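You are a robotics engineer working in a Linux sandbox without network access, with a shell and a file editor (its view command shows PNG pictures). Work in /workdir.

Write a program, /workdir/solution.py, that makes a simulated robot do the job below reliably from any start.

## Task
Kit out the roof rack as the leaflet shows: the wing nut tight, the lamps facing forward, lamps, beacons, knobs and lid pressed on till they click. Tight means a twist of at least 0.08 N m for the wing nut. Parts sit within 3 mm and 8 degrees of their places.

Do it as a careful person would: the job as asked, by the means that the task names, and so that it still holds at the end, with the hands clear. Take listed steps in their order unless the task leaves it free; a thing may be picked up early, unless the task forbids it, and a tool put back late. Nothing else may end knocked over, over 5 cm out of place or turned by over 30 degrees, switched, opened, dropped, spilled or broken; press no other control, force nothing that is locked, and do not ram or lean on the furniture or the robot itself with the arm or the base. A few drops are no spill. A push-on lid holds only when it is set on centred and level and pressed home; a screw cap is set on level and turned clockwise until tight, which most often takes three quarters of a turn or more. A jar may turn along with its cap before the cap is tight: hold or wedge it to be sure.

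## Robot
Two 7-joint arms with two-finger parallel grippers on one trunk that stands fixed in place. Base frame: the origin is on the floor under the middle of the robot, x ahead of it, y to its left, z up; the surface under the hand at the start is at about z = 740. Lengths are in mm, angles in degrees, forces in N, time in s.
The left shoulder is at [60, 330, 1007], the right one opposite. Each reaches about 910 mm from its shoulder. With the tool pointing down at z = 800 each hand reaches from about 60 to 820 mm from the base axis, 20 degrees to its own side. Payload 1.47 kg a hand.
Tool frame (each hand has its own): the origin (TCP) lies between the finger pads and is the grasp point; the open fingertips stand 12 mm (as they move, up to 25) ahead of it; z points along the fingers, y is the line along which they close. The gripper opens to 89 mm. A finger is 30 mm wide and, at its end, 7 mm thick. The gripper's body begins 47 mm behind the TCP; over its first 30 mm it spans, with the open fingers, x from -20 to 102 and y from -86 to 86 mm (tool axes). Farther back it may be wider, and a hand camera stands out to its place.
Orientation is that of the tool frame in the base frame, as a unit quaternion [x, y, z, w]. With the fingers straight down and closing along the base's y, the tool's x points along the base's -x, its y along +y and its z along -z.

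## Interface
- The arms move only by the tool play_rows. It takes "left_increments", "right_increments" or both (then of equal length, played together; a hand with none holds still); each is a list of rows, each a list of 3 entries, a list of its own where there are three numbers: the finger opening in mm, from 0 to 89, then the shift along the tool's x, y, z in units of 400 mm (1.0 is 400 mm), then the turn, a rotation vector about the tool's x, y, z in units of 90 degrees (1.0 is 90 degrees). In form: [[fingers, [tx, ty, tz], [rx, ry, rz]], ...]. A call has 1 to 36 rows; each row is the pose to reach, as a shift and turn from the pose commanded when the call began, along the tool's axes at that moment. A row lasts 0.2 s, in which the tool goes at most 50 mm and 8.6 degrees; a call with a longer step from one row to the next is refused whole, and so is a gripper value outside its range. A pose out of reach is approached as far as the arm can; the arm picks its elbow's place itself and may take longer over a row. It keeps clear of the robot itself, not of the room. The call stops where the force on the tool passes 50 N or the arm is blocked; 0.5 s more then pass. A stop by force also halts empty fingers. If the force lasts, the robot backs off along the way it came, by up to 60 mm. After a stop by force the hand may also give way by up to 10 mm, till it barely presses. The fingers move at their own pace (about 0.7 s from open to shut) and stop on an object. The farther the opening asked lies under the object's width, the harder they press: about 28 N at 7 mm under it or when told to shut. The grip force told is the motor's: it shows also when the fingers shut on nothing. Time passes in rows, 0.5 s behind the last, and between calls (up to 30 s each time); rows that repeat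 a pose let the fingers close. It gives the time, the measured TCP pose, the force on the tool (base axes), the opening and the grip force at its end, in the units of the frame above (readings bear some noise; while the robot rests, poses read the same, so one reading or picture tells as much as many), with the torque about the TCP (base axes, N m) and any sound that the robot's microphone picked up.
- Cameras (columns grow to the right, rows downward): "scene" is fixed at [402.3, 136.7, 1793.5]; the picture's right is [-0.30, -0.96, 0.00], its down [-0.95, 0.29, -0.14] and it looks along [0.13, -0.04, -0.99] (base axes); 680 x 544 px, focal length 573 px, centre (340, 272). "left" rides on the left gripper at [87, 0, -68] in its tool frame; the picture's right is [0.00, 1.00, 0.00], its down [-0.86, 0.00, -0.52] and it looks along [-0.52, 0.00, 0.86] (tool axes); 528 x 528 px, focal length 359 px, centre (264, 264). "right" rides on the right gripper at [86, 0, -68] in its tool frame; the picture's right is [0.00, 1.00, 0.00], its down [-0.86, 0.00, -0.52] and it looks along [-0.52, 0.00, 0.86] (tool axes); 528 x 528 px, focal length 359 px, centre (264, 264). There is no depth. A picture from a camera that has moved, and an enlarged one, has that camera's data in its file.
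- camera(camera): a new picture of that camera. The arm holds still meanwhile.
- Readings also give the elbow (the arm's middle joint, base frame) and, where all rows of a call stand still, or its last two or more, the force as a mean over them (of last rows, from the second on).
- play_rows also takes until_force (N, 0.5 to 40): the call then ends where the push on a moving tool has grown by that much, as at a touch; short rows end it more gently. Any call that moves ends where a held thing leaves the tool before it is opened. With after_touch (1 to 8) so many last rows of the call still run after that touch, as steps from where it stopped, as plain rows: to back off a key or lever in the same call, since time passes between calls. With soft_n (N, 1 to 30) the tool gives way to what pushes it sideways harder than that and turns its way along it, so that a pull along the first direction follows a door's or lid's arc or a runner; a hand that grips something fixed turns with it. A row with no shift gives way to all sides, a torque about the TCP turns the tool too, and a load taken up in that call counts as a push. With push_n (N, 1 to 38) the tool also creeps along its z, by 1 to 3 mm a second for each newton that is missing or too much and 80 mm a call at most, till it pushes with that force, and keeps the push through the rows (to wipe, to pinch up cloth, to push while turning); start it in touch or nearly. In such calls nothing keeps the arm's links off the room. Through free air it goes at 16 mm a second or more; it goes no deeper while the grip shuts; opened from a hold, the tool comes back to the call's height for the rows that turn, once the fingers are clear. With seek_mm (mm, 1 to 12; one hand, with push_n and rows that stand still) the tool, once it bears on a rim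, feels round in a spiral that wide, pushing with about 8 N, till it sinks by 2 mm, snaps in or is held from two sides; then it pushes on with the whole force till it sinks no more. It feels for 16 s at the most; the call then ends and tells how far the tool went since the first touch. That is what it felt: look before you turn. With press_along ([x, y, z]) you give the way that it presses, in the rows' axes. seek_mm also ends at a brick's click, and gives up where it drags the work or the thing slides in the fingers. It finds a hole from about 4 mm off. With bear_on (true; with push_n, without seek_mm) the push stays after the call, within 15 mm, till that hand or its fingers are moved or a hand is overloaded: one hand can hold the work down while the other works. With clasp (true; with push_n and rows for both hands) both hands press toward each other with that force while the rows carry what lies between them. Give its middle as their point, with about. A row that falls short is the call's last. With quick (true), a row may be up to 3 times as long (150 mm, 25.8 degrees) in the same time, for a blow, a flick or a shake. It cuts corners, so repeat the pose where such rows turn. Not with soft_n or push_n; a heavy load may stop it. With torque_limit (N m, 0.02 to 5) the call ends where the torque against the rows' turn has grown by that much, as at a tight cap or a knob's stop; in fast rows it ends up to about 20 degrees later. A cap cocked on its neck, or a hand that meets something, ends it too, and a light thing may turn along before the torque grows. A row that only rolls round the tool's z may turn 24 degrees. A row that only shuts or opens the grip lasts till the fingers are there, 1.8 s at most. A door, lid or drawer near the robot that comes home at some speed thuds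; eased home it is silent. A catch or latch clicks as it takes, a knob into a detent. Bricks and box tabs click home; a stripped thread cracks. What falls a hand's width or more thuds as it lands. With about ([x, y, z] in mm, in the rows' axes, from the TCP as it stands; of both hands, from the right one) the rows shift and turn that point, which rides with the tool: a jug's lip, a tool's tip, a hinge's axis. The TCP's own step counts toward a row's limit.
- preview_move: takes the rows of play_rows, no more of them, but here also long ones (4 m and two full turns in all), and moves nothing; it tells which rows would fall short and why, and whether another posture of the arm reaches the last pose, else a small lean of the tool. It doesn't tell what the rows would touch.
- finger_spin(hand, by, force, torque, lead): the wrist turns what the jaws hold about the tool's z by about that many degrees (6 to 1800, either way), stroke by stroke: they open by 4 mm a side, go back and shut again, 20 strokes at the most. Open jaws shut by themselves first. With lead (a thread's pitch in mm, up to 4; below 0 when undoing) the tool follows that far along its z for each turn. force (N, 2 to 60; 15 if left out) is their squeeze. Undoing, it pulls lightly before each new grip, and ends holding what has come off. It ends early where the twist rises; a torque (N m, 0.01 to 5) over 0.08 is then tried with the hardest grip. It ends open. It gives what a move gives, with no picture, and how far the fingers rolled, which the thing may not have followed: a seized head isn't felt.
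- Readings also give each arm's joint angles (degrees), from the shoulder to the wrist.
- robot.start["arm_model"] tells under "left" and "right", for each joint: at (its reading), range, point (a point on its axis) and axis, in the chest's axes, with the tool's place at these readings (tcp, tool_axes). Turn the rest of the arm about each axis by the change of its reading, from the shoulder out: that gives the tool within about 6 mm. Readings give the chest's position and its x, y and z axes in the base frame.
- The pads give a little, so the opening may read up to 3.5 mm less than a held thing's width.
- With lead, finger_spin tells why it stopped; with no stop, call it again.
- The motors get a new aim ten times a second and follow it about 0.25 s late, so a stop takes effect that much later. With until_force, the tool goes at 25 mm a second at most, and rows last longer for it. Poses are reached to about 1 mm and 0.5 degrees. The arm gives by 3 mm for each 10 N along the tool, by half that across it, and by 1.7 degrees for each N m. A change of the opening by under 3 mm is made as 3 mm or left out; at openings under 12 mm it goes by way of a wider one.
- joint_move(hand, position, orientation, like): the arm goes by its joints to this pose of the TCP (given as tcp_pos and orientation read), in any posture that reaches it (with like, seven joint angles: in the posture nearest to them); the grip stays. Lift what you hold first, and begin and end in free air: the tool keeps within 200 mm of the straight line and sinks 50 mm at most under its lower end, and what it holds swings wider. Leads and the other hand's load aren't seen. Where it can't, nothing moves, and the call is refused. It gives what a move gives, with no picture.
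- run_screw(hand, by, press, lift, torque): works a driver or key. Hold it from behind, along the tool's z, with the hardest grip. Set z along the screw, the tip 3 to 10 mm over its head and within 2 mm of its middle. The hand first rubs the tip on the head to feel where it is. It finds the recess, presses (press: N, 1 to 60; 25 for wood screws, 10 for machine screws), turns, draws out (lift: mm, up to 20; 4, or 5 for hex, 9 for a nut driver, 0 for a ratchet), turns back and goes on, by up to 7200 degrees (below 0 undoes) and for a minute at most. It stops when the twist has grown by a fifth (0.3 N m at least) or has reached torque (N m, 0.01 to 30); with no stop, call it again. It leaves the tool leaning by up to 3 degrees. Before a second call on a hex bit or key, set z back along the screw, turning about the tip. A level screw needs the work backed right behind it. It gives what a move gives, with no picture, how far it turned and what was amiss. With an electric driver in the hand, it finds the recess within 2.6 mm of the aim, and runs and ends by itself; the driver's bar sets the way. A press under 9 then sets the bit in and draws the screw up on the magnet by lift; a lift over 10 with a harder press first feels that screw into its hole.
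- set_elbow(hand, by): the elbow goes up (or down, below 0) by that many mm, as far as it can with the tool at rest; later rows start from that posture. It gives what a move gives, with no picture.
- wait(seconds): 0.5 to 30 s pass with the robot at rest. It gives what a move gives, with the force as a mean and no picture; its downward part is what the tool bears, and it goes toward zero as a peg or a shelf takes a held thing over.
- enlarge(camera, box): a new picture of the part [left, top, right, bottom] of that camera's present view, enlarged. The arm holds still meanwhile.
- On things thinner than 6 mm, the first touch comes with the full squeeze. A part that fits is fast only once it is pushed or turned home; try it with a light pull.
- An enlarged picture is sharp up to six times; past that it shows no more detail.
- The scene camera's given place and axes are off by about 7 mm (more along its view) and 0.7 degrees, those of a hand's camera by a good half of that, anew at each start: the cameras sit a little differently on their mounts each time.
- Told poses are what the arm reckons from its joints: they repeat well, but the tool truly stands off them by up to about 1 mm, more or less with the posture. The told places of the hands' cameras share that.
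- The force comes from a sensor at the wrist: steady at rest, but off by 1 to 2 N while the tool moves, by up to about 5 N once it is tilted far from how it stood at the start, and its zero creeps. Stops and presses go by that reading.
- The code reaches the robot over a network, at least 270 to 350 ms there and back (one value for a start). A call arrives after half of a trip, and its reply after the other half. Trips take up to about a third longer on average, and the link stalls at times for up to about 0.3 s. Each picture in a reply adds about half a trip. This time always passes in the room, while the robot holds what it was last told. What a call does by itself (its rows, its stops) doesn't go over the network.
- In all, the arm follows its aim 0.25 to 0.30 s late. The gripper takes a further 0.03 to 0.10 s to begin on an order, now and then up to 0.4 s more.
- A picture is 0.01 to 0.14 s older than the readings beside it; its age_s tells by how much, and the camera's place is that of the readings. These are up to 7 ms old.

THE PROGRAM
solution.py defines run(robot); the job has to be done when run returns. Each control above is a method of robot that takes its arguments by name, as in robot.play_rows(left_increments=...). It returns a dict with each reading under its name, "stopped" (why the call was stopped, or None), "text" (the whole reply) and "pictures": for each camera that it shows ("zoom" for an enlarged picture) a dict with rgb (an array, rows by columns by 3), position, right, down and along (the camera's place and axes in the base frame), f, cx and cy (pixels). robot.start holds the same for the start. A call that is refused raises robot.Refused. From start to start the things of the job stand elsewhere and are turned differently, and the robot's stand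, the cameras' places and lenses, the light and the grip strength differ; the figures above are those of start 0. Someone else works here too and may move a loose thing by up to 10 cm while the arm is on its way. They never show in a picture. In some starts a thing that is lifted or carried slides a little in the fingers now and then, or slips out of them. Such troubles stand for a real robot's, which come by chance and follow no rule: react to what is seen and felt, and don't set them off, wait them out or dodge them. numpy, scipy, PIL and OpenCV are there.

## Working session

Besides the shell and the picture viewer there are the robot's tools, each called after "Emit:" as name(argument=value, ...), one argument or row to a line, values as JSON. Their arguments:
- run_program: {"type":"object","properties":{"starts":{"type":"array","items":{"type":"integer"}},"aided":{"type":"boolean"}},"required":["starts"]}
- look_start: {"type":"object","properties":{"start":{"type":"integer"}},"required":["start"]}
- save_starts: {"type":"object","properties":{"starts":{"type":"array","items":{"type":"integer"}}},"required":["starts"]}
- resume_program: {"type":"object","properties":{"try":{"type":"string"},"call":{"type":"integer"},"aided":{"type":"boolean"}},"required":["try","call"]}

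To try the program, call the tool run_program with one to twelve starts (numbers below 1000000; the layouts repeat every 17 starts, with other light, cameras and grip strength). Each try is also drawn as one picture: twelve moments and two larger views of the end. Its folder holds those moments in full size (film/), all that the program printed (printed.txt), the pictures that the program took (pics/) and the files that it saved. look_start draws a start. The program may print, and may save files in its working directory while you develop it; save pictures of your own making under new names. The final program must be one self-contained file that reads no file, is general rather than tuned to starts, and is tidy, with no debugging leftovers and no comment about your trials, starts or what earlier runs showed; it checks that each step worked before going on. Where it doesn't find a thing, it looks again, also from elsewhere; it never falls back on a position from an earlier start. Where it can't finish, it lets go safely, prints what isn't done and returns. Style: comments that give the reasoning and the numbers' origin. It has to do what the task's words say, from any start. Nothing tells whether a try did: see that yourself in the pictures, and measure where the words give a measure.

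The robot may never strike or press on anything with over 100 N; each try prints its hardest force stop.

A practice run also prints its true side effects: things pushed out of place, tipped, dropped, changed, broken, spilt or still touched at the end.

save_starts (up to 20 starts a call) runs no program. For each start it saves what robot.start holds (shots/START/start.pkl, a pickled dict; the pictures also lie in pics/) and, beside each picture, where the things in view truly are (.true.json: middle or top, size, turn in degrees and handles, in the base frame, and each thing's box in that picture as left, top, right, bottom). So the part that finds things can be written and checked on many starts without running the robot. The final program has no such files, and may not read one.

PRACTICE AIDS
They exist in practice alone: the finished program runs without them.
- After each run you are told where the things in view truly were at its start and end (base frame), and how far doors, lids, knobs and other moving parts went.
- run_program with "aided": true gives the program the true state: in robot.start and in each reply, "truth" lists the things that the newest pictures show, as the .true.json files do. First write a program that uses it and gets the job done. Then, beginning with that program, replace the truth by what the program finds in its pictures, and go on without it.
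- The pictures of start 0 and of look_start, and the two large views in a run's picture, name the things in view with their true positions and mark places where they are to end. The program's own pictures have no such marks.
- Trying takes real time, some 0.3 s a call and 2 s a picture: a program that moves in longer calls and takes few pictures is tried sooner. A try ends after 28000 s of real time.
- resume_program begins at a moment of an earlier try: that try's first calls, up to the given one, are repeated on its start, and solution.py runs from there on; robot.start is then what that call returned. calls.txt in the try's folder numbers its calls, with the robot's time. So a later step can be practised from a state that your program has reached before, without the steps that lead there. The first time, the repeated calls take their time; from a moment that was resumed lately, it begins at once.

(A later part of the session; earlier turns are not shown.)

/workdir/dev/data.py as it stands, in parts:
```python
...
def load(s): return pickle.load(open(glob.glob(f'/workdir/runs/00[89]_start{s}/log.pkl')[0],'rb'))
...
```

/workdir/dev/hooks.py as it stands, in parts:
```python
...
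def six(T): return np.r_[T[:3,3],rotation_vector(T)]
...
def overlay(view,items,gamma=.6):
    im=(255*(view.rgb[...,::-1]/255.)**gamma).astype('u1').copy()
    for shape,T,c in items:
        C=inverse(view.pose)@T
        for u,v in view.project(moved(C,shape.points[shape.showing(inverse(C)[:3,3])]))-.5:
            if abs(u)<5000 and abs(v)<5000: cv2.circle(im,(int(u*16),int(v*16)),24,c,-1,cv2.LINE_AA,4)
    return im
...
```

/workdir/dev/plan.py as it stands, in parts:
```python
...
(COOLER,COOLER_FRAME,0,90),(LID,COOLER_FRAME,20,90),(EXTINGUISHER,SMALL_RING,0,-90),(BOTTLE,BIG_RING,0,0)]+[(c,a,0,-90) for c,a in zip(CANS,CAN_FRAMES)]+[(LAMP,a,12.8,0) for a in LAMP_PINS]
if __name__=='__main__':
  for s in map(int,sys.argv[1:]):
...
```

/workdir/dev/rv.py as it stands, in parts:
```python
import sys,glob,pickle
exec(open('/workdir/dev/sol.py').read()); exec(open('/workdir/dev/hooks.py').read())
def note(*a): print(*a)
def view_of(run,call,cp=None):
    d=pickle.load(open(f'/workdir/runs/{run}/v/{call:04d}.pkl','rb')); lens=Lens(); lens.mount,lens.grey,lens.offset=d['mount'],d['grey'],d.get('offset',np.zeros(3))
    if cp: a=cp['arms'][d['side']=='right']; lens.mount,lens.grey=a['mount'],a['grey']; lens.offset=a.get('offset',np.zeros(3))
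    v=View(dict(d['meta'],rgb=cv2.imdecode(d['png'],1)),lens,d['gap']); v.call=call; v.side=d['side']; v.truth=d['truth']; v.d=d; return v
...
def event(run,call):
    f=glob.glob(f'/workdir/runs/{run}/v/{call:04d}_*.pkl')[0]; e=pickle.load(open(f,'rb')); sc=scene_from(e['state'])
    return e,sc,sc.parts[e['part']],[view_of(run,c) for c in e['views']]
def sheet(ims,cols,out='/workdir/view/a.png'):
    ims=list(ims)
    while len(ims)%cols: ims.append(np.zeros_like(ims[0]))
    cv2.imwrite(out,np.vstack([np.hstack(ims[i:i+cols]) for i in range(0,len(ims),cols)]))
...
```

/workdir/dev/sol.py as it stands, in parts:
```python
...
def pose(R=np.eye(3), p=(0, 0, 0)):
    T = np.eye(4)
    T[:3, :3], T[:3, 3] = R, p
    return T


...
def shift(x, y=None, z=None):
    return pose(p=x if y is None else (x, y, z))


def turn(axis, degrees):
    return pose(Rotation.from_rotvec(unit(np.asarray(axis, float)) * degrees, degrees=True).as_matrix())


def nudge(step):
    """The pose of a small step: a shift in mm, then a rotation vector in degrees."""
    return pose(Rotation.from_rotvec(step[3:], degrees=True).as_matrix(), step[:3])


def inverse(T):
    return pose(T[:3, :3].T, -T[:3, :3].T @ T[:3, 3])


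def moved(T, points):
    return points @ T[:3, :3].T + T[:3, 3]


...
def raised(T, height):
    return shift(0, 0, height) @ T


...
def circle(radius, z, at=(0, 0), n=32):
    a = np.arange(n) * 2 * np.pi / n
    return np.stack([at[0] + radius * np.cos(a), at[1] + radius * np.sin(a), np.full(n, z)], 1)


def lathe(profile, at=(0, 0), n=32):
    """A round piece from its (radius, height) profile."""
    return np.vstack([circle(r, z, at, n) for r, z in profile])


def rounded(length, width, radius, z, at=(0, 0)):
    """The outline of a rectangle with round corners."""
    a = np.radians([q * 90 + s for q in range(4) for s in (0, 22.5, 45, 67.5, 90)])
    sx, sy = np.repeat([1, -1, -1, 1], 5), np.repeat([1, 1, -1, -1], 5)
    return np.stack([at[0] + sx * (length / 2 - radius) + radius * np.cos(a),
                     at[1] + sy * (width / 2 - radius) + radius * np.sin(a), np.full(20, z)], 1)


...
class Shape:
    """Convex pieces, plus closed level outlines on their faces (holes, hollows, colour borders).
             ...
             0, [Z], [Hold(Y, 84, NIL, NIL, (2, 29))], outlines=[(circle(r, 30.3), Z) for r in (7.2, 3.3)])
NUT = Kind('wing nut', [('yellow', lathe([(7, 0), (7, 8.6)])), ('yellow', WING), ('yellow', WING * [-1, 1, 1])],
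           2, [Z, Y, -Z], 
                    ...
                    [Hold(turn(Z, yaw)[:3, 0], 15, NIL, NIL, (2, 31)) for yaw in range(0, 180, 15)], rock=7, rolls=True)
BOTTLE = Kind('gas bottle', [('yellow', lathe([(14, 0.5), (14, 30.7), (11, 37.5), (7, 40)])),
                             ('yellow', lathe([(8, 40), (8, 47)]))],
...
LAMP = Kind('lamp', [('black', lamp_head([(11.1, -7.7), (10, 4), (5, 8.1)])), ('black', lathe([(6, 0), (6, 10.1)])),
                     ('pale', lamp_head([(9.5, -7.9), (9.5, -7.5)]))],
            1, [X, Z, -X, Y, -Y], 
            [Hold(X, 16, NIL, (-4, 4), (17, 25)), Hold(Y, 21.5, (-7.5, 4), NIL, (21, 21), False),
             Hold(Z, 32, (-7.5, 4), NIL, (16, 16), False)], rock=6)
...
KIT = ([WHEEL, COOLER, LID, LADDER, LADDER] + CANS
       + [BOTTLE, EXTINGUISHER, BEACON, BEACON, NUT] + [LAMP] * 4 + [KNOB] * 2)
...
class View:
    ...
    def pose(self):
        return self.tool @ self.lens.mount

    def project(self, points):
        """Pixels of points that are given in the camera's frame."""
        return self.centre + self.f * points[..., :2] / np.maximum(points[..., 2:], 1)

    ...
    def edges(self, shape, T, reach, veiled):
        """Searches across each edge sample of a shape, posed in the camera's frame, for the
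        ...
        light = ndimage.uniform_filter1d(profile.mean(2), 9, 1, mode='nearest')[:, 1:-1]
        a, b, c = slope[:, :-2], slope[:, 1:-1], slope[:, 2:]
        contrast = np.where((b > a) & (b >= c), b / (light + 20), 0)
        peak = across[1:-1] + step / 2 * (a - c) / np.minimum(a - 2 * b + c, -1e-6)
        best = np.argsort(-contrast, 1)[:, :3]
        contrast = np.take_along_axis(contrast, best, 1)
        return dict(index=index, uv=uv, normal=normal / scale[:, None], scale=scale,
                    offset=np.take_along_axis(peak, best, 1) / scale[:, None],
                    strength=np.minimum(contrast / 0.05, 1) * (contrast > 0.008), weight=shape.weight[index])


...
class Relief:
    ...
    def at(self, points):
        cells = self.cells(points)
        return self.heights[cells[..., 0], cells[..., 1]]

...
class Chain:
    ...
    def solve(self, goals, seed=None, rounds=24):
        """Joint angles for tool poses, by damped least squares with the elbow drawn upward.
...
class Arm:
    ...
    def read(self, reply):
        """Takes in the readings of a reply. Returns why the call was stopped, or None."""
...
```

View /workdir/view/a.png

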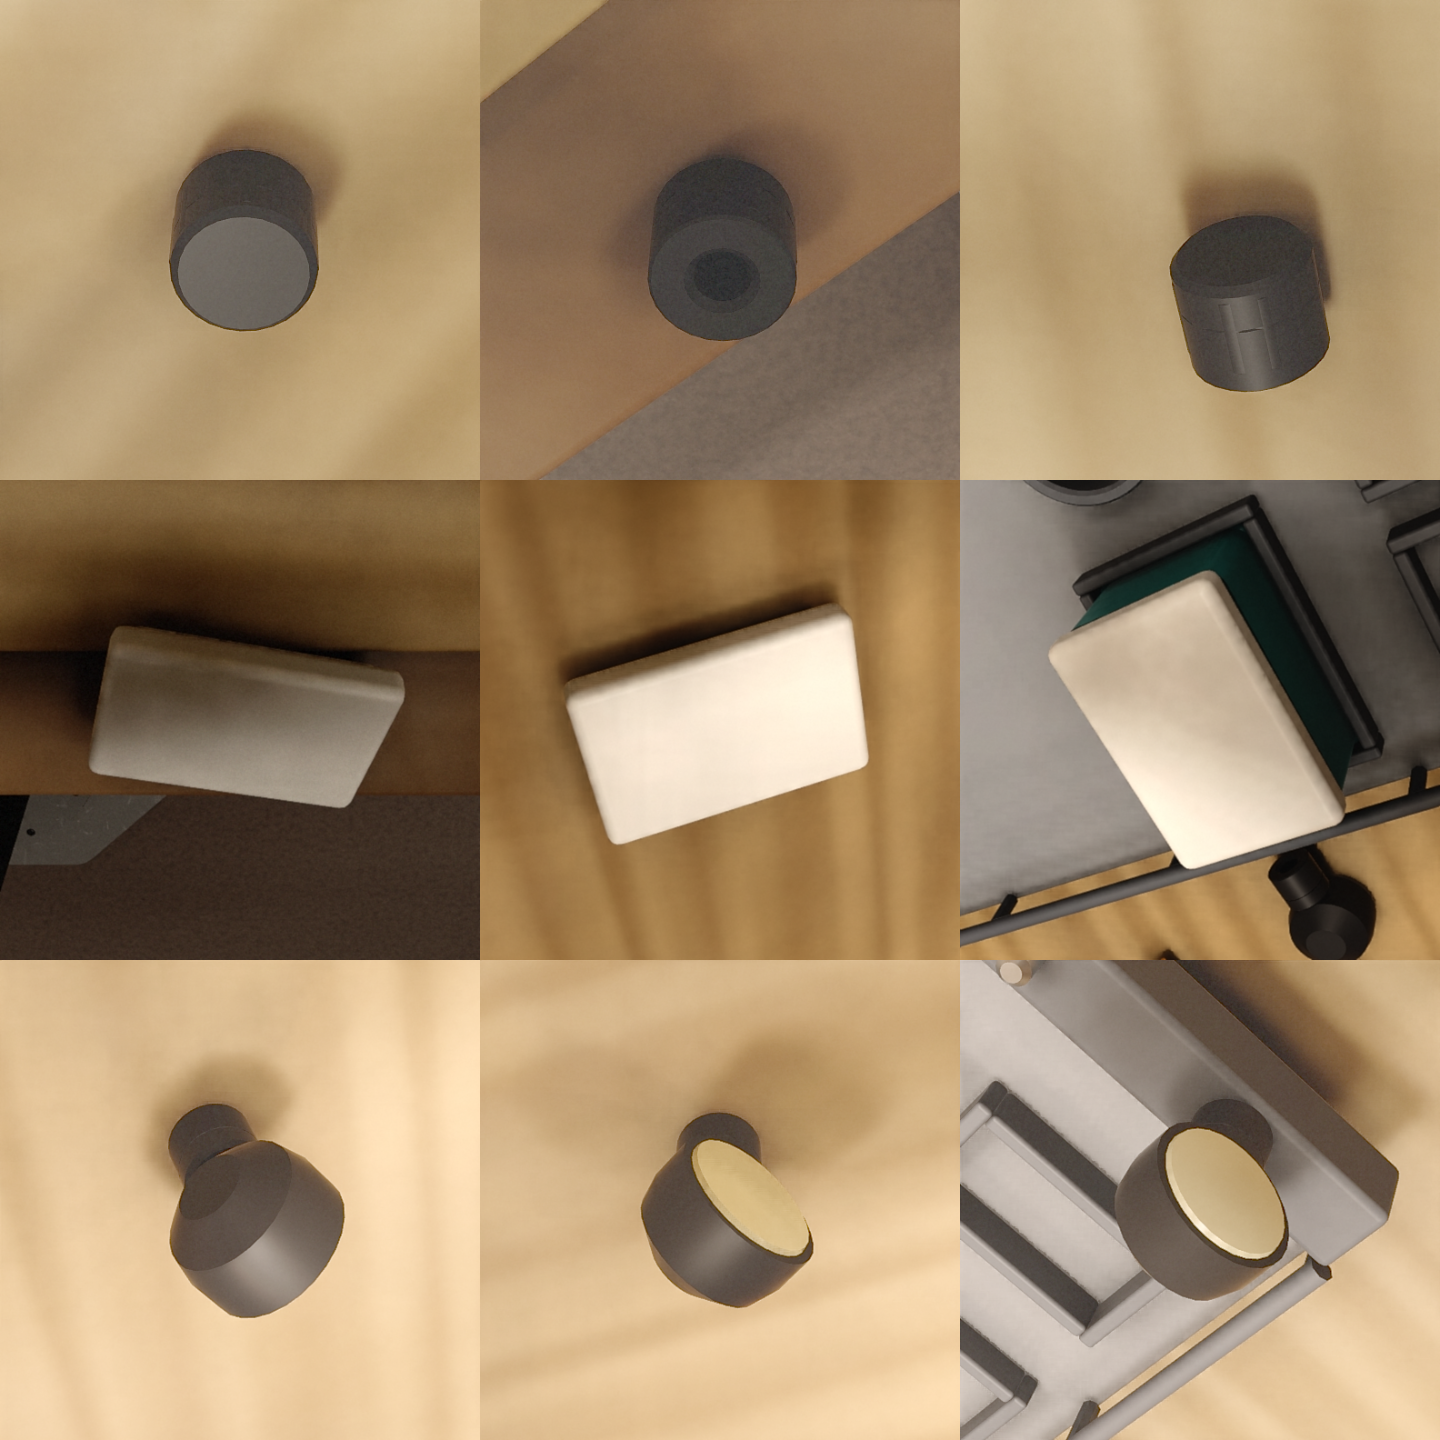

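```bash
cd /workdir; export OMP_NUM_THREADS=1 OPENBLAS_NUM_THREADS=1; cat > dev/dims.py <<'EOF'
# dims.py kind... : fits a kind's dimensions to all logged two-view looks (+ held views)
import sys; sys.path.insert(0,'/workdir/dev')
from rv import *
class A:
    def __init__(s,p): s.__dict__.update(p)
def rbox(l,w,r,z0,z1,c): return np.vstack([rounded(l-2*k*c,w-2*k*c,max(r-k*c,.2),z) for k,z in((1,z0),(.3,z0+.3*c),(0,z0+c),(0,z1-c),(.3,z1-.3*c),(1,z1))])
def knob(p): return [lathe([(p.r-p.c0,0),(p.r,.7),(p.r,p.h-p.c),(p.r-p.c,p.h)])],[(circle(p.hr,0),-Z)]
def lamp(p):
    H=lambda pr:moved(shift(0,0,p.hz)@turn(Y,90),lathe(pr))
    return [H([(p.r0,p.x0),(p.r1,p.x1),(p.r2,p.x2)]),lathe([(p.r,0),(p.r,p.h)]),H([(p.lr-.5,p.lx),(p.lr,p.lx+.5),(p.lr,p.x0)])],[(circle(p.hr,0),-Z)]
def lid(p): return [rbox(p.l,p.w,p.c+.01,p.z0,p.h,p.c)],[]
def beacon(p): return [lathe([(p.r1,p.h),(p.r2,p.h2),(p.r3,p.h3),(p.r4,p.h4)]),lathe([(p.r,0),(p.r,p.h)])],[(circle(p.hr,0),-Z)]
def nut(p):
    w=[(p.a0,p.b0),(p.a1,p.b1),(p.a2,p.b2),(p.a3,p.b2),(p.a4,p.b4)]
    return [lathe([(p.r,0),(p.r,p.h)])]+[np.array([(s*a,y,b) for a,b in w for y in(-p.t,p.t)]) for s in(1,-1)],[(circle(p.hr,0),-Z),(circle(p.hr2,p.h),Z)]
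def wheel(p): return [lathe([(p.r-p.c,0),(p.r,p.d),(p.r,p.h-p.d),(p.r-p.c,p.h)],n=48)],[(circle(p.wr,p.wh,n=48),Z),(circle(p.br,p.bh),Z),(circle(p.hr,p.bh),Z)]
def can(p): return [rbox(p.l,p.w,p.c+.01,0,p.h,p.c),lathe([(p.cr,p.h),(p.cr,p.ch)],(p.cx,0),16)],[]
def cooler(p): return [np.vstack([rounded(p.l,p.w,p.r,z) for z in(p.z0,p.h)])],[(rounded(p.il,p.iw,.3,p.h),Z)]
def bottle(p): return [lathe([(p.r,p.z0),(p.r,p.h),(p.r1,p.h1),(p.r3,p.h3)]),lathe([(p.r2,p.h3),(p.r2,p.h2)])],[(circle(p.r4,p.h2),Z)]
J=dict(knob=(knob,['knob'],dict(r=7,h=12,c=.8,c0=.1,hr=3.6)),
 lamp=(lamp,['lamp'],dict(hz=21,r0=11,x0=-6.8,r1=10,x1=4,r2=5,x2=8,r=6,h=10.1,lr=9.5,lx=-8,hr=3.6)),
 lid=(lid,['lid'],dict(l=55,w=37,z0=6,h=12,c=2)),
 beacon=(beacon,['beacon'],dict(r=8,h=9,r1=7.5,r2=7.5,h2=17,r3=6,h3=21,r4=2.5,h4=22,hr=3.6)),
 nut=(nut,['wing nut'],dict(r=7,h=8.6,t=2,a0=5.8,b0=2.3,a1=14.9,b1=6.9,a2=15.9,b2=15.7,a3=9.2,a4=5.1,b4=8.5,hr=4.1,hr2=3.3)),
 wheel=(wheel,['wheel'],dict(r=42,c=1.5,d=2,h=30,wr=24.6,wh=30,br=7.2,bh=30.3,hr=3.3)),
 can=(can,['red can','green can','blue can'],dict(l=35,w=17,h=40.2,c=2.5,cr=4.1,ch=45.7,cx=11.4)),
 cooler=(cooler,['cooler'],dict(l=54,w=36,r=4,z0=1,h=26,il=47.8,iw=29.8)),
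 bottle=(bottle,['gas bottle'],dict(r=14,z0=.5,h=30.7,r1=11,h1=37.5,r3=7,h3=40,r2=8,h2=47,r4=5.4)))
def nodes(b,p):
    P,O=b(A(p)); return np.vstack(P+[l for l,_ in O])
def collect(names,most=30):
    out=[]
    for f in sorted(glob.glob('/workdir/runs/0[1-9]*/v/*_look.pkl')+glob.glob('/workdir/runs/0[1-9]*/v/*_held.pkl'))[::-1]:
        e=pickle.load(open(f,'rb'))
        if KIT[e['part']].name not in names or e['found'] is None or e['found'][2]<.42 or 'station' not in e['state']: continue
        run,call=f.split('/')[3],int(f.split('/')[-1][:4]); e,sc,part,V=event(run,call)
        T=e['found'][0] if e['tag']=='look' else e['before']
        t=min(V[-1].truth,key=lambda t:np.linalg.norm(moved(T,part.kind.shape.middle)-t['centre']))
        d=np.linalg.norm(moved(T,part.kind.shape.middle)-t['centre'])
        if d>3.5 and part.kind is not LAMP: continue
        low=moved(T,part.kind.shape.corners); gap=(low[:,2]-sc.ground.at(low)).min()
        up=T[2,:3]; flat=e['tag']=='look' and abs(up[2])>.9995 and abs(gap)<3 and up[2]>0
        if flat: T=raised(T,-gap)
        out.append(dict(run=run,call=call,tag=e['tag'],V=V,T=T,T0=T,veil=[sc.veil(v,part) for v in V],flat=flat,off=np.zeros((len(V),2))))
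    return out[:most]
if __name__=='__main__':
  ims=[]
  for n in sys.argv[1:]:
    b,names,p=J[n]; p0=dict(p); E=collect(names); keys=list(p)
    for reach,width in ((2,.9),(1.5,.6),(1.2,.45),(1,.35),(.8,.3),(.7,.25),(.7,.25)):
        S=Shape(*b(A(p)),spacing=1); N0=nodes(b,p); pts=lambda N:N[S.ends[:,0]]+S.share[:,None]*(N[S.ends[:,1]]-N[S.ends[:,0]])
        dP=[(pts(nodes(b,dict(p,**{k:p[k]+.01})))-pts(N0)) for k in keys]
        H=np.eye(len(keys))/.7**2; g=np.array([(p0[k]-p[k])/.7**2 for k in keys]); back=[]; sh=[]
        for e in E:
            m=6+2*len(e['V']); h=np.zeros((m+len(keys),)*2); r=np.zeros(len(h)); fo=so=0
            for i,(v,veil) in enumerate(zip(e['V'],e['veil'])):
                cam=lambda o:shift(*(e['off'][i]+o),0)@inverse(v.pose); C=cam(np.zeros(2))@e['T']; f=v.edges(S,C,reach,veil)
                if f is None: continue
                P=S.points[f['index']]; rate=lambda Q,s:np.sum((v.project(Q)-f['uv'])*f['normal'],1)/s
                Jm=np.zeros((len(P),len(h)))
                for k in range(6): Jm[:,k]=rate(moved(C@nudge(np.eye(6)[k]*.01),P),.01)
                for k in range(2): Jm[:,6+2*i+k]=rate(moved(cam(np.eye(2)[k]*.01)@e['T'],P),.01)
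                for k in range(len(keys)): Jm[:,m+k]=rate(moved(C,P+dP[k][f['index']]),.01)
                t=f['strength']*np.exp(-.5*(f['offset']/width)**2); pick=np.arange(len(t)),t.argmax(1); w=t[pick]*f['weight']; fo+=w.sum(); so+=f['weight'].sum()
                h+=(Jm.T*w)@Jm/.4**2; r+=(Jm.T*w)@f['offset'][pick]/.4**2
            sp=np.array(([3,3,.25,.05,.05,5] if e['flat'] else [.4]*3+[.4]*3 if e['tag']=='held' else [3]*3+[5]*3)+[.3]*(m-6))
            h[:m,:m]+=np.diag(1/sp**2); r[:m]-=np.r_[six(inverse(e['T0'])@e['T']),e['off'].ravel()]/sp**2
            K=np.linalg.inv(h[:m,:m]); H+=h[m:,m:]-h[m:,:m]@K@h[:m,m:]; g+=r[m:]-h[m:,:m]@K@r[:m]; back.append((K,h[:m,m:],r[:m])); sh.append(fo/max(so,1))
        d=np.linalg.solve(H,g) if reach<2 else np.zeros(len(keys)); p={k:p[k]+x for k,x in zip(keys,d)}
        for e,(K,B,r) in zip(E,back): x=K@(r-B@d); e['T']=e['T']@nudge(x[:6]); e['off']+=x[6:].reshape(-1,2)
    print(n,len(E),'share %.2f'%np.mean(sh),{k:round(float(v),2) for k,v in p.items()})
    S=Shape(*b(A(p)),spacing=1); L=[(e,i) for e in E for i in range(len(e['V']))]
    for e,i in [L[k] for k in np.linspace(0,len(L)-1,4).astype(int)]:
        v=e['V'][i]; ims.append(cv2.resize(overlay(v,[(S,v.pose@shift(*e['off'][i],0)@inverse(v.pose)@e['T'],(0,255,0))]),(380,380),interpolation=cv2.INTER_AREA))
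  sheet(ims,4)
EOF
time python dev/dims.py knob lamp lid beacon
```

```text
knob 17 share 0.78 {'r': 7.04, 'h': 12.16, 'c': 0.81, 'c0': 0.25, 'hr': 3.59}
lamp 22 share 0.77 {'hz': 20.88, 'r0': 11.04, 'x0': -6.0, 'r1': 10.02, 'x1': 3.98, 'r2': 5.01, 'x2': 7.99, 'r': 5.95, 'h': 10.12, 'lr': 9.87, 'lx': -6.98, 'hr': 3.49}
lid 8 share 0.78 {'l': 54.68, 'w': 36.89, 'z0': 6.09, 'h': 10.95, 'c': 0.34}
beacon 25 share 0.88 {'r': 7.9, 'h': 9.1, 'r1': 7.54, 'r2': 7.5, 'h2': 16.81, 'r3': 6.01, 'h3': 20.89, 'r4': 3.04, 'h4': 22.31, 'hr': 3.62}
real	0m9.101s
user	0m8.785s
sys	0m0.260s
```

View /workdir/view/a.png

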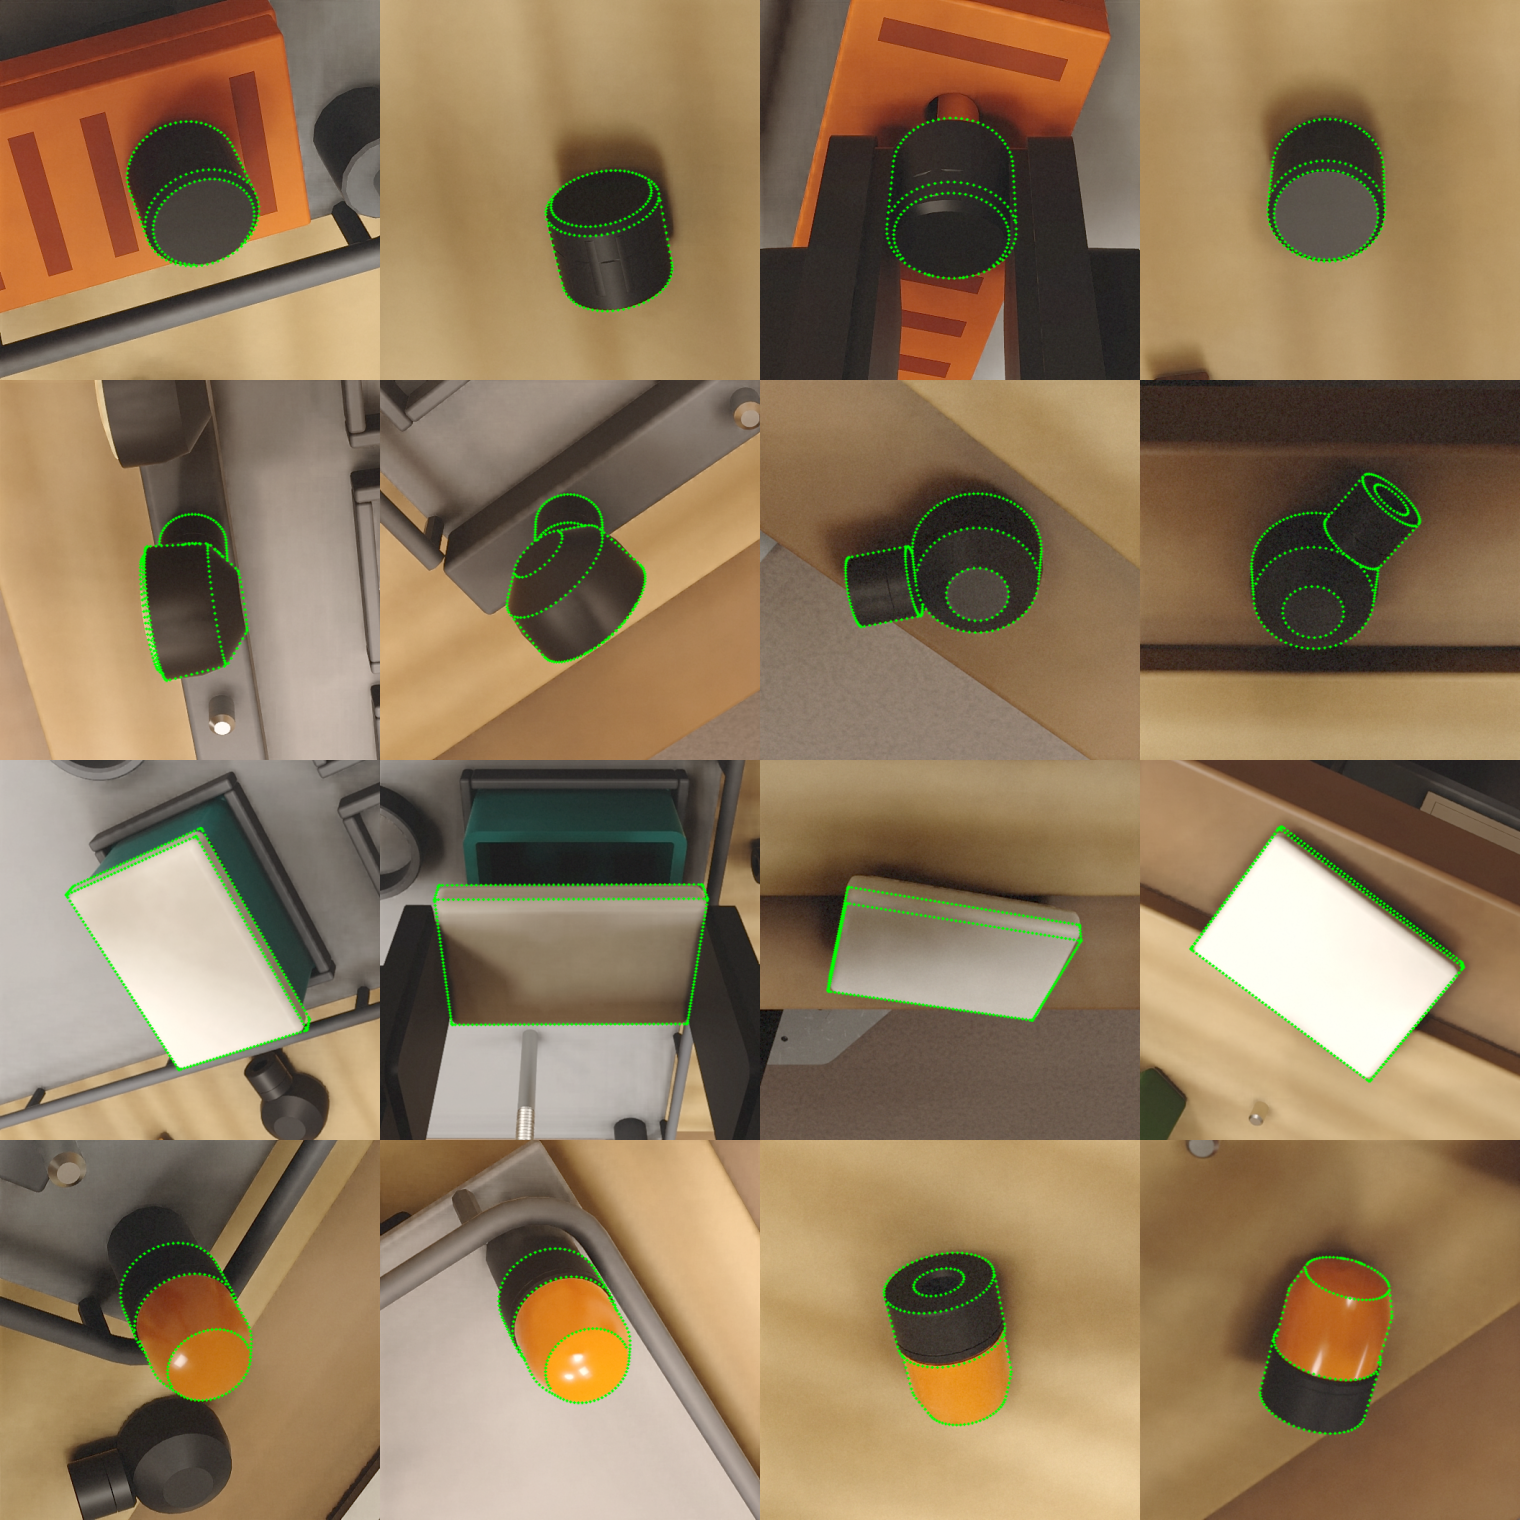

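```bash
cd /workdir; export OMP_NUM_THREADS=1 OPENBLAS_NUM_THREADS=1; python - <<'EOF'
s=open('/workdir/dev/dims.py').read()
s=s.replace("def lid(p): return [rbox(p.l,p.w,p.c+.01,p.z0,p.h,p.c)],[]","def lid(p): return [rbox(p.l,p.w,2.01,p.z0,p.h,2)],[]").replace("dict(l=55,w=37,z0=6,h=12,c=2)","dict(l=55,w=37,z0=4,h=11)")
open('/workdir/dev/dims.py','w').write(s)
EOF
python dev/dims.py lid nut wheel can; cp view/a.png view/b.png;  python dev/dims.py cooler bottle; cat > /tmp/t.py <<'EOF'
import sys; sys.path.insert(0,'/workdir/dev')
from rv import *
for c in (72,91,111,120):
    print([ (t['name'],t['centre'],t['foot_top_z']) for t in view_of('019_start2',c).truth if 'cooler' in t['name']])
EOF
python /tmp/t.py
```

```text
lid 8 share 0.68 {'l': 55.45, 'w': 38.33, 'z0': 5.12, 'h': 11.32}
nut 11 share 0.90 {'r': 7.0, 'h': 8.21, 't': 1.97, 'a0': 5.81, 'b0': 2.28, 'a1': 14.96, 'b1': 6.82, 'a2': 15.85, 'b2': 15.54, 'a3': 9.08, 'a4': 5.05, 'b4': 8.61, 'hr': 3.97, 'hr2': 3.3}
wheel 6 share 0.38 {'r': 43.0, 'c': 2.01, 'd': 1.77, 'h': 30.5, 'wr': 24.6, 'wh': 30.0, 'br': 7.2, 'bh': 30.3, 'hr': 3.3}
can 7 share 0.74 {'l': 34.94, 'w': 16.86, 'h': 40.14, 'c': 2.35, 'cr': 3.97, 'ch': 45.5, 'cx': 11.39}
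cooler 7 share 0.92 {'l': 54.05, 'w': 36.06, 'r': 4.08, 'z0': 1.75, 'h': 26.38, 'il': 47.88, 'iw': 29.86}
bottle 3 share 0.86 {'r': 14.01, 'z0': 1.6, 'h': 30.33, 'r1': 11.02, 'h1': 37.32, 'r3': 7.0, 'h3': 39.76, 'r2': 8.02, 'h2': 46.96, 'r4': 5.47}
[('model cooler', [532.0, 12.0, 782.0], [769.0, 795.0]), ('cooler lid', [380.0, -261.0, 751.0], [738.0, 765.0])]
[('model cooler', [532.0, 12.0, 782.0], [769.0, 795.0]), ('cooler lid', [624.0, 204.0, 755.0], [749.0, 761.0])]
[('model cooler', [532.0, 12.0, 782.0], [769.0, 795.0]), ('cooler lid', [532.0, 12.0, 798.0], [792.0, 804.0])]
[('model cooler', [532.0, 12.0, 782.0], [769.0, 795.0]), ('cooler lid', [532.0, 12.0, 797.0], [791.0, 803.0])]
```

View /workdir/view/b.png

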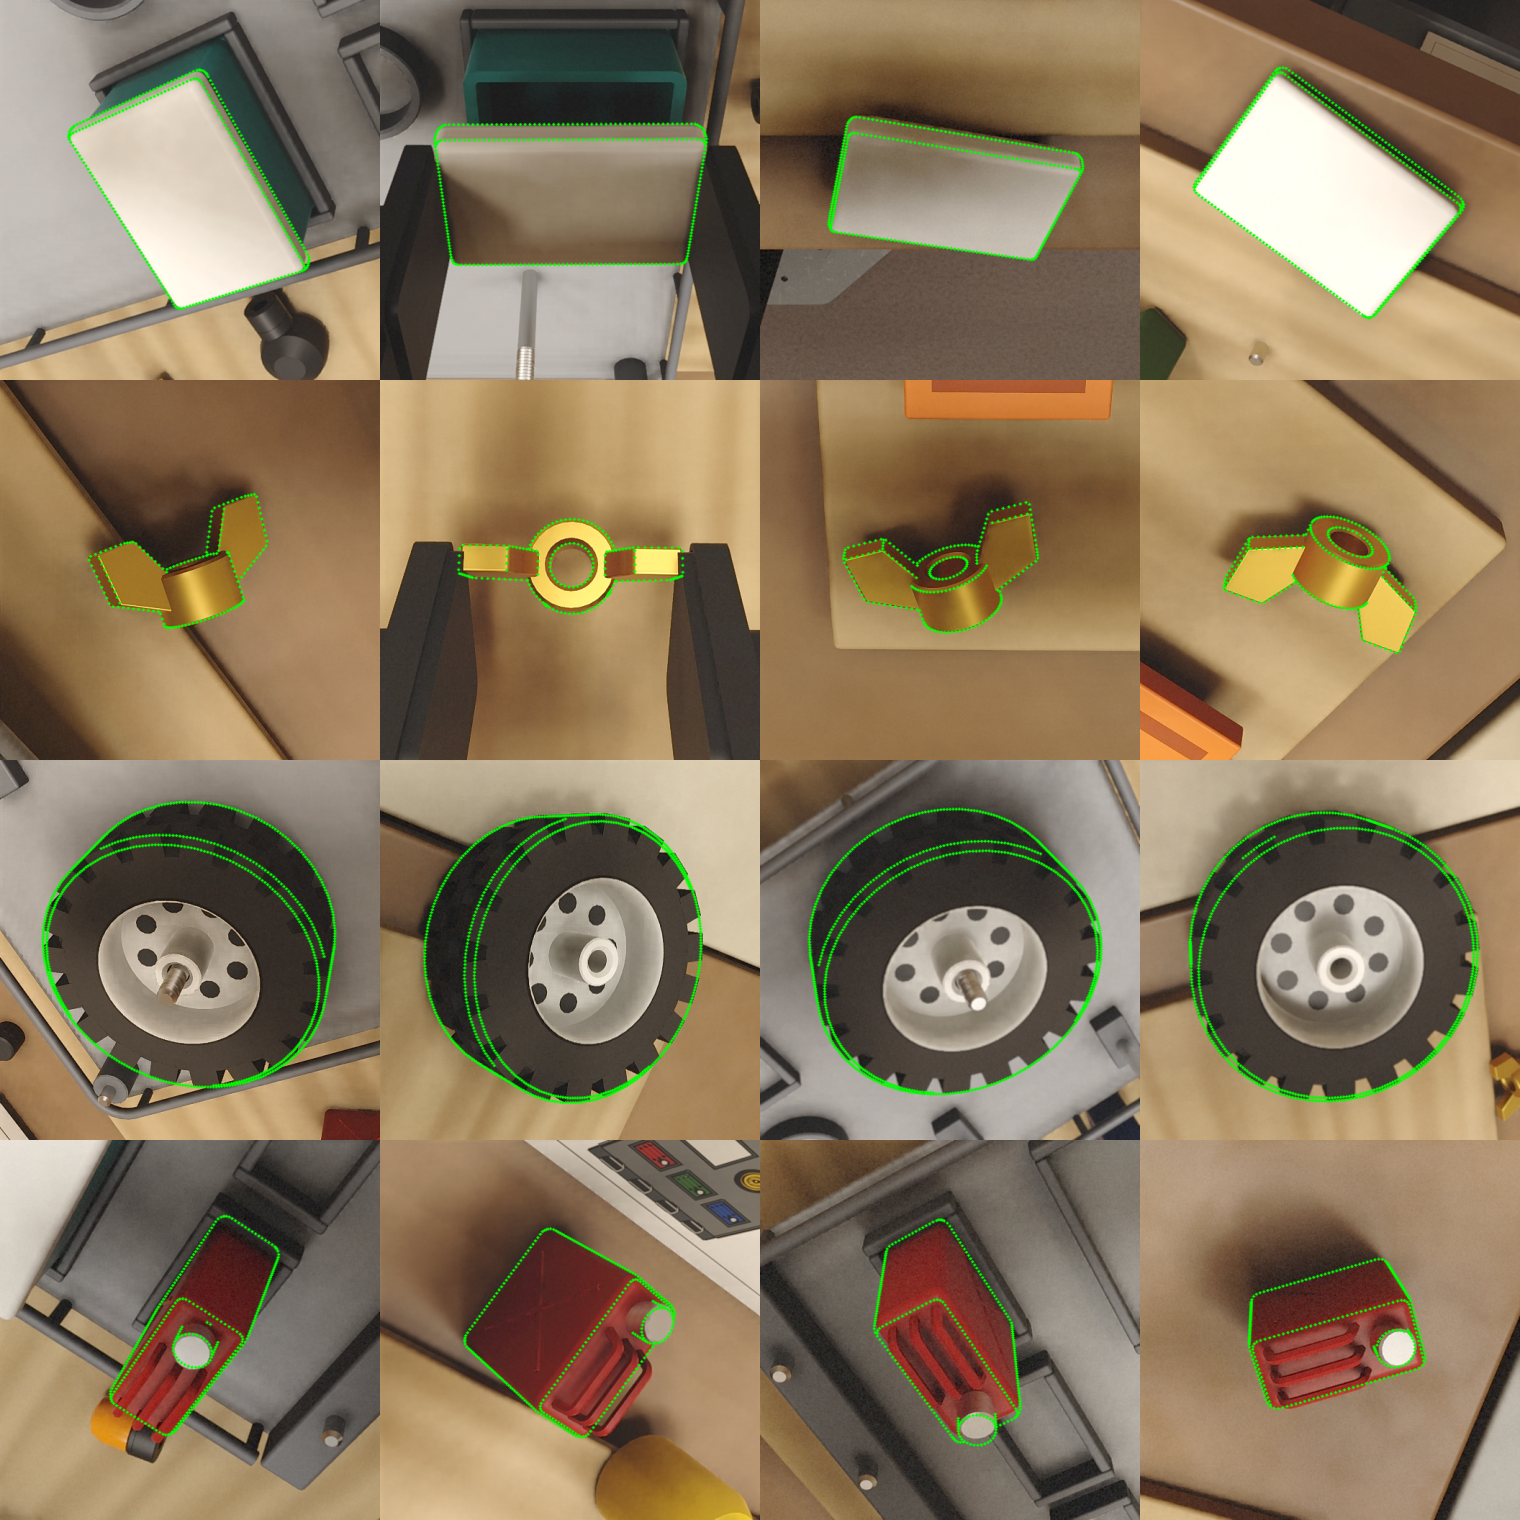

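```bash
cd /workdir; export OMP_NUM_THREADS=1 OPENBLAS_NUM_THREADS=1; python - <<'EOF'
s=open('/workdir/dev/dims.py').read()
s=s.replace("def lid(p): return [rbox(p.l,p.w,2.01,p.z0,p.h,2)],[]","""def lid(p):
    a=np.radians([0,22.5,45,67.5,90])
    return [np.vstack([rounded(p.l-2*p.c*k,p.w-2*p.c*k,max(p.r-k*p.c,.2),z) for k,s in zip(1-np.cos(a),1-np.sin(a)) for z in(p.z0+s*p.c,p.h-s*p.c)])],[]""").replace("dict(l=55,w=37,z0=4,h=11)","dict(l=55,w=37,z0=4,h=12,c=2,r=2.5)")
open('/workdir/dev/dims.py','w').write(s)
EOF
python dev/dims.py lid
```

```text
lid 8 share 0.75 {'l': 54.79, 'w': 37.17, 'z0': 4.13, 'h': 11.18, 'c': 1.28, 'r': 2.79}
```

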